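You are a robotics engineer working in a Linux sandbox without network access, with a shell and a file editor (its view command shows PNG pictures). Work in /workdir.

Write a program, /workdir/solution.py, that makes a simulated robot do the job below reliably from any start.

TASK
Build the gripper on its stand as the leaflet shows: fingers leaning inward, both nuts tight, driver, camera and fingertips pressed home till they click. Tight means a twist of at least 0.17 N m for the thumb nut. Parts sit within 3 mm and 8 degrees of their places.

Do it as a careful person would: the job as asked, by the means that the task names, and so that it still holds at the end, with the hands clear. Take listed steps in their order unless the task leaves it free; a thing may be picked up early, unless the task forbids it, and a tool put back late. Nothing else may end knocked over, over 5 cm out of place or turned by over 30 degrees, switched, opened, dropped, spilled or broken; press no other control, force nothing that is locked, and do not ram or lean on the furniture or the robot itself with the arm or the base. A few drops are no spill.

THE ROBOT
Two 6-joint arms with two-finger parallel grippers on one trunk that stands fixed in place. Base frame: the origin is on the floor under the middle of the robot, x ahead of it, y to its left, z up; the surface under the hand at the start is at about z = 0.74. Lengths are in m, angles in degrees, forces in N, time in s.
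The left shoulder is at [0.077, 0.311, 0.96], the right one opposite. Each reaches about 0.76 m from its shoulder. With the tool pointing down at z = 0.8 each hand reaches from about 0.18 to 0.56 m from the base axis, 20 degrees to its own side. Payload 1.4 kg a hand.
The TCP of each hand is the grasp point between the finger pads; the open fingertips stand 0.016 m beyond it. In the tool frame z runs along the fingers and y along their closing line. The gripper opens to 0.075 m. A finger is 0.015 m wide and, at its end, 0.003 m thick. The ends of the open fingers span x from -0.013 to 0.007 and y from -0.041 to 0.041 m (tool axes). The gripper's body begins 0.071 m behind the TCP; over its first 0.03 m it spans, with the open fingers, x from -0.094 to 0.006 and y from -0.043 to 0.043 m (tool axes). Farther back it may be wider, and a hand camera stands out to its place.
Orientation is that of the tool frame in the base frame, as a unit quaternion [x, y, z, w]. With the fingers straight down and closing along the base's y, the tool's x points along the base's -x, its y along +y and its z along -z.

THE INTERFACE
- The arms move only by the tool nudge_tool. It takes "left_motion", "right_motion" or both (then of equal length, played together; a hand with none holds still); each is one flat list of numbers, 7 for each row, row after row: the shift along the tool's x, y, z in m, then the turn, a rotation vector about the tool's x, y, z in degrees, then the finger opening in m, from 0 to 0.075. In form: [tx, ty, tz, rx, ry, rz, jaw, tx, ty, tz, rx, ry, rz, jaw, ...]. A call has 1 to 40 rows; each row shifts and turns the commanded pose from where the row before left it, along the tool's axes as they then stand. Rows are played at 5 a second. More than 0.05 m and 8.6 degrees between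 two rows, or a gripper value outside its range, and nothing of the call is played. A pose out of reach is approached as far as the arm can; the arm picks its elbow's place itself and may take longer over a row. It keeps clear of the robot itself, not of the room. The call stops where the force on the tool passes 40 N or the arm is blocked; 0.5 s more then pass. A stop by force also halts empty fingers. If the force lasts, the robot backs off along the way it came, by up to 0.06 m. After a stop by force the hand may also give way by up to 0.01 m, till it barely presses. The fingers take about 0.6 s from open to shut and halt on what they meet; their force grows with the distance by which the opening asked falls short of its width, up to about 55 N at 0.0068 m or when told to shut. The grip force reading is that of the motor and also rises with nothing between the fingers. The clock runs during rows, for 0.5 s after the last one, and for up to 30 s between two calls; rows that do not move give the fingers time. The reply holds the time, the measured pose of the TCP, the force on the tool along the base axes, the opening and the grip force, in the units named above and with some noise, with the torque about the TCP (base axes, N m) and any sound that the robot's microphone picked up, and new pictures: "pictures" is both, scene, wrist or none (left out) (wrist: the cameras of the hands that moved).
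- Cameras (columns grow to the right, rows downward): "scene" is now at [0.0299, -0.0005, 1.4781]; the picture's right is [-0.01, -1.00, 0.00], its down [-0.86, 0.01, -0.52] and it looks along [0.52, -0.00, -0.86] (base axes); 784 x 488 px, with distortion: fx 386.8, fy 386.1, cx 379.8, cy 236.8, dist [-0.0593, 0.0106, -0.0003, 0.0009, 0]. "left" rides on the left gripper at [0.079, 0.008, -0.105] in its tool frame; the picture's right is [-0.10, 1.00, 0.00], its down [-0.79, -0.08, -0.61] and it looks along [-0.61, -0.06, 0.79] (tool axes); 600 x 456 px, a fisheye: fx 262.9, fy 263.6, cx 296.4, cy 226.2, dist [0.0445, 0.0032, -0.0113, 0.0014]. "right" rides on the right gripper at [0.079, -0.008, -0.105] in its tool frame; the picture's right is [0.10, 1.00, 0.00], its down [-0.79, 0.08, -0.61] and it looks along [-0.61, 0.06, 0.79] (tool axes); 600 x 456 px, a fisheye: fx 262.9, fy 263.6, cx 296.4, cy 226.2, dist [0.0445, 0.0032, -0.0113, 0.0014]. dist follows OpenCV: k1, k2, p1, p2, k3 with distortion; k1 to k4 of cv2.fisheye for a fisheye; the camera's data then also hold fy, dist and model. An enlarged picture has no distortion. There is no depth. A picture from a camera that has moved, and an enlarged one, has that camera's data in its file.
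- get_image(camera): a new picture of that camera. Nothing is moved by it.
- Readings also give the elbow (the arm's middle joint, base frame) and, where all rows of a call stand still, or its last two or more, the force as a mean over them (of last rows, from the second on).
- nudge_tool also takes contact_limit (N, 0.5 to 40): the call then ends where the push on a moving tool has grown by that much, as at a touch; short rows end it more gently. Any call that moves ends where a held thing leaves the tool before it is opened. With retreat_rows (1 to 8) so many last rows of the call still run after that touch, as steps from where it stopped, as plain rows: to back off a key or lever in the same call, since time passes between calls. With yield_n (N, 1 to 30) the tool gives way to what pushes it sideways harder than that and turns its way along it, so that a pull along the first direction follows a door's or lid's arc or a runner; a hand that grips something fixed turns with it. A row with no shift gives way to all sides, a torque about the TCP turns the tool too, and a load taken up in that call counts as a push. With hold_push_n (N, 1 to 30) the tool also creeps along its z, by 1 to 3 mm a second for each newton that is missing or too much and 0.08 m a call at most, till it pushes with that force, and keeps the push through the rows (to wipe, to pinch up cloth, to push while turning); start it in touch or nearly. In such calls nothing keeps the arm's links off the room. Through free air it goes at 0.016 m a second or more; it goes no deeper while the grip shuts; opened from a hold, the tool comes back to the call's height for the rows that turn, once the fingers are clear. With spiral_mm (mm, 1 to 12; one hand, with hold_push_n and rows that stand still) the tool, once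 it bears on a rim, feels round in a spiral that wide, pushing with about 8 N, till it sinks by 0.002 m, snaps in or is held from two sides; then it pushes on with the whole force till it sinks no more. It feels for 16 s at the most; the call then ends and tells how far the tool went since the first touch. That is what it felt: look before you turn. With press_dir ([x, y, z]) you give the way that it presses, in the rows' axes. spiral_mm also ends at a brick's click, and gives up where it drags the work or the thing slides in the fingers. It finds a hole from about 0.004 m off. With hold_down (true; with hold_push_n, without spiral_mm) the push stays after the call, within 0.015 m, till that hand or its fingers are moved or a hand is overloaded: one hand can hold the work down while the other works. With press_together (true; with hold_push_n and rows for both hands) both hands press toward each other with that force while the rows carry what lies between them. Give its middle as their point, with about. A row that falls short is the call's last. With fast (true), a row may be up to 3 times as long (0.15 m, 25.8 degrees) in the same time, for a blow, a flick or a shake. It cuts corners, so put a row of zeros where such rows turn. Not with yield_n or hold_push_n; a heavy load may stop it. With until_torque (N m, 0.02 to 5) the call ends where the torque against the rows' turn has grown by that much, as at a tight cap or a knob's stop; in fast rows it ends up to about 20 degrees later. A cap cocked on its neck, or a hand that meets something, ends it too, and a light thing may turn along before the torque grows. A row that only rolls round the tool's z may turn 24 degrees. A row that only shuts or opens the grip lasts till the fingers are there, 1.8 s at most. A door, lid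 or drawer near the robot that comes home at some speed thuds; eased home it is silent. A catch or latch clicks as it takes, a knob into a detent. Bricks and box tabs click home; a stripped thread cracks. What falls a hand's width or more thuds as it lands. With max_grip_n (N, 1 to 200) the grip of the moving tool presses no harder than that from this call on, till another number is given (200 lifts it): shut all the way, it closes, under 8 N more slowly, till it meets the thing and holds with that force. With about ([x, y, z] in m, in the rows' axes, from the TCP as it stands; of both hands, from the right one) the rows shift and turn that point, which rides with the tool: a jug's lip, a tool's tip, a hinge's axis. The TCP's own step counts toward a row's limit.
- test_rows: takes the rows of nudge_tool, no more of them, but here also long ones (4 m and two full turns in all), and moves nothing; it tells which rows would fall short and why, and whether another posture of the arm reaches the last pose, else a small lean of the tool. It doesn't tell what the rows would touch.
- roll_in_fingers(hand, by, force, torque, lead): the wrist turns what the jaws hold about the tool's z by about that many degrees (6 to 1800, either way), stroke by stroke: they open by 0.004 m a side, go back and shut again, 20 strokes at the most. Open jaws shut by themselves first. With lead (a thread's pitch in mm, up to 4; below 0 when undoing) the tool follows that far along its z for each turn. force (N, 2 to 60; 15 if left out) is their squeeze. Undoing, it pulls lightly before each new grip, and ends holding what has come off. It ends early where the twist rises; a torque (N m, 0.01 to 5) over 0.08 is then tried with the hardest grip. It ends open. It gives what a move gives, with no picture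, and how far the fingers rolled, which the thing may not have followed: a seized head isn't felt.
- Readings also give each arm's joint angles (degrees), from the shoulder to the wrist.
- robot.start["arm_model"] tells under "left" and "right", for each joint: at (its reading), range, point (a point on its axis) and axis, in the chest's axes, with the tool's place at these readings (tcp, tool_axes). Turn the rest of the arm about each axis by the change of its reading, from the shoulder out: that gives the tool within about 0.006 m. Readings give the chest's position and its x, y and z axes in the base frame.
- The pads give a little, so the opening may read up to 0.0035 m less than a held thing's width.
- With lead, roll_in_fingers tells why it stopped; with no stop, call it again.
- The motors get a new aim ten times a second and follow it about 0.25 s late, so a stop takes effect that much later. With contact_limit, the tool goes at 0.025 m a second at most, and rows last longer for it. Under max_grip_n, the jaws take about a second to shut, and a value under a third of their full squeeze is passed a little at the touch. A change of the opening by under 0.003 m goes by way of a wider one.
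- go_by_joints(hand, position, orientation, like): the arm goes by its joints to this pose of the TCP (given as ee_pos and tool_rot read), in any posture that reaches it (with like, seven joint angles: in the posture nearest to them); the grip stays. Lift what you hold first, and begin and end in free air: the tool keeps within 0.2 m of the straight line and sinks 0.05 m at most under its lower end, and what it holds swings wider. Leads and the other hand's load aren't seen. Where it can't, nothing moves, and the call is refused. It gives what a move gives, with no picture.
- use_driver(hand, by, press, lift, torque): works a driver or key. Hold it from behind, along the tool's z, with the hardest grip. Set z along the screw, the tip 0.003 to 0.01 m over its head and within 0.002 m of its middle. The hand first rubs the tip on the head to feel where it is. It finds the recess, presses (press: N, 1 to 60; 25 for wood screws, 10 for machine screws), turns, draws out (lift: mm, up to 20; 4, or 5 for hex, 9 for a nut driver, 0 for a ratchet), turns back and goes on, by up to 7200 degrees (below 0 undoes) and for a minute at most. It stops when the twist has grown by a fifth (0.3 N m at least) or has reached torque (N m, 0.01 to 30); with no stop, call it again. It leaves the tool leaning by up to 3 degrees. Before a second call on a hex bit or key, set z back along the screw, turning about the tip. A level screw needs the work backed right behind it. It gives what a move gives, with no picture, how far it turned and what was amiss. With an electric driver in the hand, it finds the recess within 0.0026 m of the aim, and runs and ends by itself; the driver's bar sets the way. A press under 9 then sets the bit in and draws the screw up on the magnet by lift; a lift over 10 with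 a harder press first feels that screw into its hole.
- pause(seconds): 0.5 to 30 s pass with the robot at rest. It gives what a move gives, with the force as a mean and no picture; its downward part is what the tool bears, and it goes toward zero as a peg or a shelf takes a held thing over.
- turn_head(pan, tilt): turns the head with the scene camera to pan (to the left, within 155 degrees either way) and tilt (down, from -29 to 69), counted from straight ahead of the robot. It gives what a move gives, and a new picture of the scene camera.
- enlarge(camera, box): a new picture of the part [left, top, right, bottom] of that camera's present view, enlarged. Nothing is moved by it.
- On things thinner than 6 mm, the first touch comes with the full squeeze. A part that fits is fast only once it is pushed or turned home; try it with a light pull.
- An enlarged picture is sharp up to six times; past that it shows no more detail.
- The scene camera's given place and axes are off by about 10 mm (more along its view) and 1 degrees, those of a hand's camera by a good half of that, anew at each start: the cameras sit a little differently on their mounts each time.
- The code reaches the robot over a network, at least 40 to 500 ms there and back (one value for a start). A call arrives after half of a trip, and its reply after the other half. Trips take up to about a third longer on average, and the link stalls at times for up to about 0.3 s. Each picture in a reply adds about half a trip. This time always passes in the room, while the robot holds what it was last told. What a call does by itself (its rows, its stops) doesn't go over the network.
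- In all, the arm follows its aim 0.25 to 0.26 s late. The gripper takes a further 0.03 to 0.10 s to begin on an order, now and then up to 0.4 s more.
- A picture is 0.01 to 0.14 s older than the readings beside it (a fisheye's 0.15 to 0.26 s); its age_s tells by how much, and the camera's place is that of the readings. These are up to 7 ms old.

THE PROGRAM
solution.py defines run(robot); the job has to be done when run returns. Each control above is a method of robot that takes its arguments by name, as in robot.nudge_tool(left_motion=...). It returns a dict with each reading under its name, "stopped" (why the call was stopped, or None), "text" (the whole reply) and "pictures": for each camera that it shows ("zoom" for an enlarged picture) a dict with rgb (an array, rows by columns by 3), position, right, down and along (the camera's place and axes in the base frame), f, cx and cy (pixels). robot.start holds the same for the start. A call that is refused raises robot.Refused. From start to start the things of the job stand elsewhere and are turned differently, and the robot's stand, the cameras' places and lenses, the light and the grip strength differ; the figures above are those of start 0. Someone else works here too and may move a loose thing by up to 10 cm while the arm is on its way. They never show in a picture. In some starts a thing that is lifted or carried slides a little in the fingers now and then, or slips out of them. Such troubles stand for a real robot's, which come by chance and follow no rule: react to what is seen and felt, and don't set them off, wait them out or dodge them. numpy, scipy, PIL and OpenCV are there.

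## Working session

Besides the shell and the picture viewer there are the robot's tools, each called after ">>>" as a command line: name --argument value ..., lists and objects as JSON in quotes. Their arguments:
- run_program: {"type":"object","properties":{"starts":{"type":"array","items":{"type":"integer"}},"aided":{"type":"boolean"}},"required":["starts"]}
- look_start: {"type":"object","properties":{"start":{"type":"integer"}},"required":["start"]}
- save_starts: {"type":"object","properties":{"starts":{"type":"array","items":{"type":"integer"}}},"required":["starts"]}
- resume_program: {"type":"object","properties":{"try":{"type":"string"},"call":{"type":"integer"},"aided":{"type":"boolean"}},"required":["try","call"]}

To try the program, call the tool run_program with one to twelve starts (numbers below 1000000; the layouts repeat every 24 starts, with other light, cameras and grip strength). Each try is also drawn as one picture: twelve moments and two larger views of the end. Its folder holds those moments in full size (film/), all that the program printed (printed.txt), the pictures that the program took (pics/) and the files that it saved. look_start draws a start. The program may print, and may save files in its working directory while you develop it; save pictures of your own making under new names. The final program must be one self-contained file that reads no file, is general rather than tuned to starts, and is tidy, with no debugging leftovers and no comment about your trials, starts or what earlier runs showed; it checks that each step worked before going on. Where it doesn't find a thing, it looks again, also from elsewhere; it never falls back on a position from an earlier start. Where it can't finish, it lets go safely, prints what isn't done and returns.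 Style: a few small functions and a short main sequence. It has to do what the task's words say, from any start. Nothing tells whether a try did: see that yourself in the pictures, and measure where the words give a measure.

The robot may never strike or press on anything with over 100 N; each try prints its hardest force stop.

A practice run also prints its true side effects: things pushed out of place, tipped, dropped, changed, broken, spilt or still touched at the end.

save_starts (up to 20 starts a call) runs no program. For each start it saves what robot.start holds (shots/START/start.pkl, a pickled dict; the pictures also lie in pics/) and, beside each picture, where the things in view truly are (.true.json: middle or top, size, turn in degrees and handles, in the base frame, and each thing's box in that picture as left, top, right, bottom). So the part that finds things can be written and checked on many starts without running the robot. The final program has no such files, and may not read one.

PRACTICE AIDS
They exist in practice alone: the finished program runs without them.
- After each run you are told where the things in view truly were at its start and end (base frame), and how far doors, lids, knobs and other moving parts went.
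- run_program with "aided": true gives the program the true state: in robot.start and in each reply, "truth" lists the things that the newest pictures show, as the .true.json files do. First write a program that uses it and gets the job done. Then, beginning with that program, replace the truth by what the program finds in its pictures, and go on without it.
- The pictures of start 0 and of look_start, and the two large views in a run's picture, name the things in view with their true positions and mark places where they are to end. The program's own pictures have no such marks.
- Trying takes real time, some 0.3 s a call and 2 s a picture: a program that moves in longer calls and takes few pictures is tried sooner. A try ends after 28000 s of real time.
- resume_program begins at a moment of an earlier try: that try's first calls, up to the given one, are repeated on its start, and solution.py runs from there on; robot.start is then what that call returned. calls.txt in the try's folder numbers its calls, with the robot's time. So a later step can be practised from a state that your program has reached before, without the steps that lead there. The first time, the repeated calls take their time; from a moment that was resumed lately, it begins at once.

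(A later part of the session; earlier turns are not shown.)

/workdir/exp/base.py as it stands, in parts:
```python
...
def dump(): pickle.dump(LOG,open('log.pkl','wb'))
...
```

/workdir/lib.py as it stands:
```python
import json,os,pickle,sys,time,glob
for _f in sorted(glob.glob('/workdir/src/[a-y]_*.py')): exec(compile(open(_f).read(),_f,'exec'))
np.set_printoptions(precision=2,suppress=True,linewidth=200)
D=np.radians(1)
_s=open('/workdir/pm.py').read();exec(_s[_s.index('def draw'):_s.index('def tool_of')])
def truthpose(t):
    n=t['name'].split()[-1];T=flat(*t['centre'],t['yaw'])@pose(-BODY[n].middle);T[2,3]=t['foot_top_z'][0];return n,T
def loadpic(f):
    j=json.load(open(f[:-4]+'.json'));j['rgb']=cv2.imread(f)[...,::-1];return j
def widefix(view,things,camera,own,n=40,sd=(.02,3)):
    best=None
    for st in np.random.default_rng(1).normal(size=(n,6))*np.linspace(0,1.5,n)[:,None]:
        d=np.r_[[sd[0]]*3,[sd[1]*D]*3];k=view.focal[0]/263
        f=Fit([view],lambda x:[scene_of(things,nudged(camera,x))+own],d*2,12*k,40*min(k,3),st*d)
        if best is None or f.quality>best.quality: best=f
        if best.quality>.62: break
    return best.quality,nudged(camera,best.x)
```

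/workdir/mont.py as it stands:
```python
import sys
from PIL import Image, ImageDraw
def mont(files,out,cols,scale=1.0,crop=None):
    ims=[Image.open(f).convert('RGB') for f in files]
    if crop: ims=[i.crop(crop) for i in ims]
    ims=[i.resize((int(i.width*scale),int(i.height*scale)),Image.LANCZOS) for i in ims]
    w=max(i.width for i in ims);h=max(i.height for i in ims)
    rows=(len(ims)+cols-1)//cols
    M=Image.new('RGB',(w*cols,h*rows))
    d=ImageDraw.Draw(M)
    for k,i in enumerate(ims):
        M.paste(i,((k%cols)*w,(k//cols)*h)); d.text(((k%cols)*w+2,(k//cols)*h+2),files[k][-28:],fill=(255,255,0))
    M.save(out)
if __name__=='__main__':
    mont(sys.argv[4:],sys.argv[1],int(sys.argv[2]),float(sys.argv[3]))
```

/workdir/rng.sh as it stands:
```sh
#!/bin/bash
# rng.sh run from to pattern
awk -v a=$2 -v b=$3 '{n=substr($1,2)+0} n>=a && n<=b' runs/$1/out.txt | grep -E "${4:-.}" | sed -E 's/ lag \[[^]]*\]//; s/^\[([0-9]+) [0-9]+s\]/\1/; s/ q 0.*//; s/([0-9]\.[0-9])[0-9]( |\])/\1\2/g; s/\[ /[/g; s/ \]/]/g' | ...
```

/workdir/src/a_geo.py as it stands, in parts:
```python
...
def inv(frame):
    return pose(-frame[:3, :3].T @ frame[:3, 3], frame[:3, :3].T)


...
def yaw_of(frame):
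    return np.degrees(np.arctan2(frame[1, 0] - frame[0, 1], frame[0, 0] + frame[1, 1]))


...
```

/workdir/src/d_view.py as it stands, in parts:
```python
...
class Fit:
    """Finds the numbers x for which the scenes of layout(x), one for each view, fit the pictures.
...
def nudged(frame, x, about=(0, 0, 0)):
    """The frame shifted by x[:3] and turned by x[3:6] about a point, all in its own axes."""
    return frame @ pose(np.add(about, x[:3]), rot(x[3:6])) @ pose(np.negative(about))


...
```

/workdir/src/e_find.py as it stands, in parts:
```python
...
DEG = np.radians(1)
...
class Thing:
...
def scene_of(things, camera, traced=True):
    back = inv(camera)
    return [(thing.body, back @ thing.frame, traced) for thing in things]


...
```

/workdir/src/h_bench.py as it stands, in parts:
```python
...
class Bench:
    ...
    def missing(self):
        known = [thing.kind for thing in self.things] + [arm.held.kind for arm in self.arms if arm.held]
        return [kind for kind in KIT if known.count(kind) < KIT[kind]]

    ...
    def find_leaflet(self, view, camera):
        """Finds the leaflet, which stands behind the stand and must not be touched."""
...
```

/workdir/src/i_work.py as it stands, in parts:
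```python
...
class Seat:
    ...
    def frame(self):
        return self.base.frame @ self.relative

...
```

```bash
cd /workdir && cat > t13.py <<'EOF'
exec(open('lib.py').read())
LAY=pickle.load(open('tmp/layouts24.pkl','rb'));note=lambda*a:None
class R: pass
for s in range(24):
    r=R();r.start=pickle.load(open(f'shots/{s}/start.pkl','rb'));b=Bench(r);b.things=[Thing(*x) for x in LAY[s] if x[0]!='leaflet'];b.stand=b.things[0]
    v=b.lenses['scene'];f=Fit([v],lambda x:[scene_of(b.things,nudged(v.told,x))],[.015]*3+[1.2*DEG]*3,6,25)
    b.leaflet_quality=0;b.find_leaflet(v,nudged(v.told,f.x));L=b.things[-1].frame;rel=inv(b.stand.frame)@L
    print(s,len(b.things),b.missing(),f'{f.quality:.2f} {b.leaflet_quality:.2f}',(b.stand.frame[:2,3]*1000).round(),round(yaw_of(b.stand.frame)),(rel[:2,3]*1000).round(),round(yaw_of(rel)),end=' | ')
    LAY[s]=[(t.kind,t.frame) for t in b.things]
pickle.dump(LAY,open('tmp/lay2.pkl','wb'))
EOF
python t13.py
```

```text
0 16 [] 0.84 0.92 [534.  50.] -90 [ 63. 235.] -3 | 1 16 [] 0.82 0.98 [485. -50.] -90 [14. 92.] -1 | 2 16 [] 0.84 0.82 [484.   0.] -90 [ 37. 150.] -2 | 3 16 [] 0.81 0.84 [ 484. -100.] -90 [-29. 173.] -2 | 4 16 [] 0.65 0.61 [413. 413.] -45 [-121.  177.] 2 | 5 16 [] 0.72 0.76 [ 436. -100.] -90 [ 53. 188.] -3 | 6 16 [] 0.66 0.78 [486. -49.] -90 [-31. 215.] 0 | 7 16 [] 0.86 0.73 [435. -50.] -90 [140. 187.] 5 | 8 16 [] 0.78 0.71 [484. -49.] -90 [103. 173.] 1 | 9 16 [] 0.80 0.84 [ 435. -100.] -90 [ 65. 213.] -3 | 10 16 [] 0.81 0.99 [ 484. -100.] -90 [ 57. 218.] -2 | 11 16 [] 0.77 0.68 [ 535. -100.] -90 [-30. 206.] -6 | 12 16 [] 0.83 0.94 [485. -50.] -90 [  6. 228.] -1 | 13 16 [] 0.56 0.93 [ 439. -103.] -89 [ 72. 210.] -4 | 14 16 [] 0.82 0.68 [485.  50.] -90 [-65. 201.] -3 | 15 16 [] 0.79 0.95 [485.  50.] -90 [-13. 184.] -2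 | 16 16 [] 0.77 0.61 [485.  -0.] -90 [-115.  174.] -4 | 17 16 [] 0.50 0.59 [ 541. -115.] -89 [-204.  166.] -2 | 18 16 [] 0.67 0.77 [ 796. -320.] -98 [-181.  239.] 1 | 19 16 [] 0.81 0.97 [ 485. -100.] -90 [  6. 237.] -1 | 20 16 [] 0.68 0.70 [485.  -0.] -90 [ 24. 218.] 1 | 21 16 [] 0.81 0.83 [435.  50.] -90 [-101.  223.] 1 | 22 16 [] 0.75 0.99 [485. -50.] -90 [-19. 214.] -2 | 23 16 [] 0.85 0.82 [435.  -0.] -90 [-18. 236.] 2 | 
```

```bash
cd /workdir && rm -f tmp/m.png; python mont.py tmp/m.png 2 0.75 shots/{13,17,18,1}/pics/*scene.png
```

```text
(no output)
```

View /workdir/tmp/m.png

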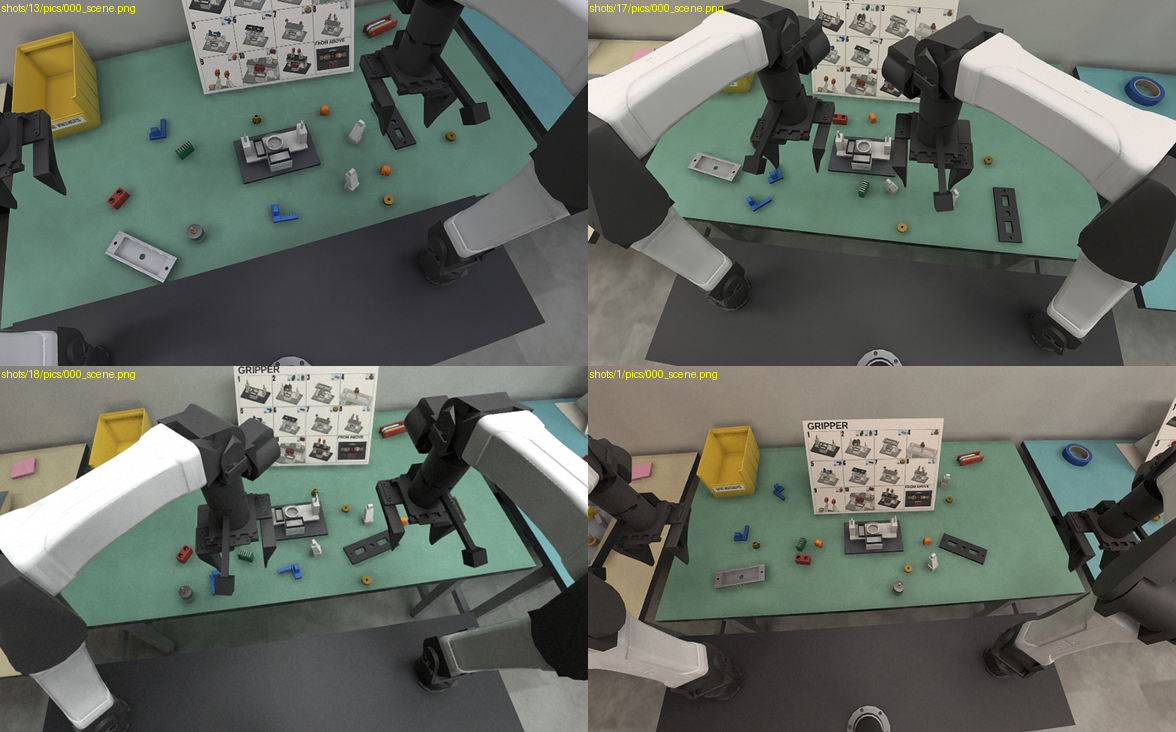

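```bash
cd /workdir && for r in 26 27 8; do a=$(grep -m1 "===== fingertip" runs/023_start$r/out.txt | sed -E 's/^\[([0-9]+).*/\1/'); N=300 ./rng.sh 023_start$r $a 999 "put [234]|SEAT|>>" | grep -B1 -E "put 4|SEAT" | grep -v "^--\|>>" | cut -c1-80; done
```

```text
412 SEAT [1.1 -0.3 -0.0] [-0.1 -0.1 0.2] b 32 F [-9.6 4. -2.2]
460 put 4 [2.3 -0.1 -2.2] [-0.0 -0.5 -0.6] b 56 F [1.9 4. 12.2]
463 SEAT [0.6 0.7 1.1] [-0.5 -0.3 -0.9] b 49 F [-2.3 -2.7 -3.5]
497 put 3 [1.4 -1.4 5.0] [-1.0 -1.2 -0.8] b 46 F [3.2 3.6 8.5]
498 put 4 [0.8 -2.6 2.6] [-1.1 -1.1 -0.8] b 47 F [1.4 2.7 12.4]
499 put 4 [-0.3 -3.1 0.3] [-1.2 -0.3 -0.8] b 45 F [-7.3 -4.4 13.4]
500 put 4 [-2.6 -2.7 -3.1] [-1.2 0.2 -0.6] b 46 F [-4.1 -3.2 16.4]
503 SEAT [0. 0. 0.] [0. 0. 0.] b 38 F [-2.5 -3.5 -2.8]
524 put 4 [-0.3 -1.0 -1.1] [-0.5 0.2 -0.5] b 86 F [0.6 -2. 8.]
527 SEAT [-0. 0.0 -0.0] [0.6 -0.4 -0.3] b 84 F [0.4 0.2 -3.7]
388 SEAT [-0.3 -0.2 -0.2] [0.4 -0.1 -0.0] b 37 F [-0.8 0. -3.3]
406 put 3 [3.6 2.0 5.1] [0.0 -1.1 -0.5] b 51 F [-1.9 0.6 1.4]
407 put 4 [3.4 1.7 2.4] [0.0 -0.9 -0.5] b 51 F [1.9 2.3 9.9]
408 put 4 [3.1 2.7 -0.5] [0.3 -0.9 -0.3] b 52 F [2. 3.9 14.9]
409 put 4 [2.4 2.4 -3.4] [0.3 -0.4 -0.3] b 52 F [-4.5 0.5 12.9]
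412 SEAT [1.2 2.7 -0.4] [-1.3 0.3 -0.2] b 44 F [-5.5 -2.4 -3.1]
456 put 2 [1.4 -1.0 4.4] [-1.5 -0.2 -1.0] b 56 F [4.4 3.3 7.8]
457 put 4 [1.7 -2.3 0.4] [-1.3 -0.2 -1.0] b 57 F [-7.6 -3.1 7.8]
458 put 4 [0.4 -1.6 -1.9] [-0.8 -0.1 -1.0] b 57 F [-0.6 -0.4 15.3]
461 SEAT [0.1 0.1 0.4] [-0.2 -0.5 -1.1] b 50 F [-2.3 -1.7 -3.5]
482 put 4 [-0.6 -0.4 -1.3] [-0.0 0.4 -0.4] b 50 F [-0.1 -0.4 8.6]
485 SEAT [0.0 0.0 -0.1] [0.3 -0.4 -0.2] b 47 F [0.4 1. -4.2]
405 SEAT [0. 0. 0.] [0. 0. 0.] b 60 F [0.1 -0.4 -3.5]
431 put 3 [2.3 -0.8 3.9] [0.1 -1.7 -0.9] b 59 F [4.4 3.2 3.2]
432 put 4 [3.3 1.1 1.7] [0.0 -1.4 -0.5] b 58 F [1.7 2.3 8.5]
433 put 4 [3.6 1.5 -0.0] [0.1 -0.8 -0.6] b 57 F [-0.7 0.8 11.4]
434 put 4 [3.1 2.4 -2.2] [0.1 -0.7 -0.5] b 58 F [-4. -2. 12.6]
435 put 4 [1.8 2.5 -5.4] [0.2 -0.6 -0.3] b 58 F [-1.3 0.7 17.9]
438 SEAT [0.6 1.4 -1.2] [-1.1 0.2 -0.1] b 49 F [-1.5 -0.6 -3.1]
480 put 3 [0.6 1.3 4.6] [0.7 -0.3 -0.4] b 54 F [-3.7 -1.1 -0.3]
481 put 4 [0.8 1.1 1.9] [0.4 -0.0 -0.3] b 54 F [-3.1 -2.2 6.]
482 put 4 [0.1 0.0 -1.6] [0.0 0.4 -0.4] b 54 F [-4.7 -2.6 7.3]
483 put 4 [-0.5 -0.8 -4.9] [-0.1 0.5 -0.4] b 54 F [-6. -3. 10.]
486 SEAT [-0.6 -0.2 -1.7] [0.5 -0.5 -0.1] b 48 F [-0.8 -0.1 -1.7]
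498 put 4 [-0.4 -0.6 -1.7] [-0.0 0.0 -0.2] b 74 F [2.3 -3.9 8.3]
501 SEAT [-0. 0.1 -0.1] [0.4 -0.5 -0.3] b 72 F [0.8 -0.2 -3.3]
```

```bash
cd /workdir && ./rng.sh 023_start8 396 405 "seat|put|fix"; ./rng.sh 023_start26 501 503 "seat|fix"; grep -h "\]  *seat" runs/023_start*/out.txt -A1 | grep -B1 SEAT | grep " seat" | awk '{printf "%s %s, ",$4,$5}'; a=$(./rng.sh 023_start8 405 405 fix | awk '{print $3}'); b=$(./rng.sh 023_start26 503 503 fix | awk '{print $3}'); c=$(./rng.sh 023_start26 425 425 fix | awk '{print $3}'); rm tmp/m.png; python mont.py tmp/m.png 3 0.8 runs/023_start8/f$a.jpg runs/023_start26/f$b.jpg runs/023_start26/f$c.jpg
```

```text
397 fix 162 right zoom 0.6 [-1.0 0.9 -0.1] [0.1 0.2 0.0]
397 seat slider 0.8 [0.0 0.0 -0.] [-0.0 -0.1 0.0] -0.00
397 put 1 [0.6 2.3 18.3] [-0.4 0.3 -0.8] b 59 F [1.3 0.6 -0.1]
399 fix 163 right zoom 0.6 [-0.4 0.7 0.3] [0.2 0.0 -0.0]
399 seat slider 0.9 [0.0 0.0 -0.] [-0.0 0.0 0.1] -0.08
399 put 1 [0.0 0.6 16.4] [-0.1 0.3 -0.2] b 60 F [-0.2 0. -1.]
401 fix 164 right zoom 0.6 [1.1 0.0 -0.1] [0.2 -0.1 -0.0]
401 seat slider 0.9 [-0.4 0.0 -0.] [-0.0 0.2 -0.3] -0.07
401 put 2 [-0.4 0.6 8.3] [-0.1 -0.0 -0.3] b 62 F [6.3 5.9 0.3]
403 fix 165 right zoom 0.5 [0.8 -0.1 -0.7] [-0.1 0.1 0.0]
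403 seat slider 0.8 [0.2 0. 0.] [-0. 0. 0.0] -0.01
403 put 2 [-0.1 0.2 0.3] [-0.2 -0.5 -0.4] b 64 F [4. 4.1 2.7]
405 fix 166 right zoom 0.5 [-1.1 0.2 0.9] [0.2 0.0 -0.0]
405 seat finger 0.3 [-0.5 -0.0 0.4] [0.4 -0.4 -0.3] 0.07
503 fix 223 right zoom 0.4 [-1.6 -0.5 0.8] [0.1 -0.0 -0.0]
503 seat fingertip 0.3 [-2.4 0.0 -3.0] [-0.0 -0.5 0.1] 0.01
driver 0.84, motor 0.87, channel 0.82, pinion 0.89, slider 0.91, slider 0.93, cover 0.94, nut 0.77, nut 0.88, driver 0.90, motor 0.90, channel 0.75, pinion 0.90, slider 0.82, slider 0.94, cover 0.96, nut 0.82, nut 0.83, finger 0.94, finger 0.92, finger 0.94, fingertip 0.88, fingertip 0.30, camera 0.80, driver 0.81, motor 0.90, channel 0.82, pinion 0.93, slider 0.88, slider 0.97, cover 0.90, nut 0.81, nut 0.82, finger 0.89, finger 0.90, fingertip 0.84, fingertip 0.84, camera 0.77, driver 0.73, motor 0.88, channel 0.81, pinion 0.87, slider 0.88, slider 0.83, cover 0.98, nut 0.83, nut 0.84, finger 0.91, finger 0.32, fingertip 0.85, fingertip 0.92, camera 0.73, 
```

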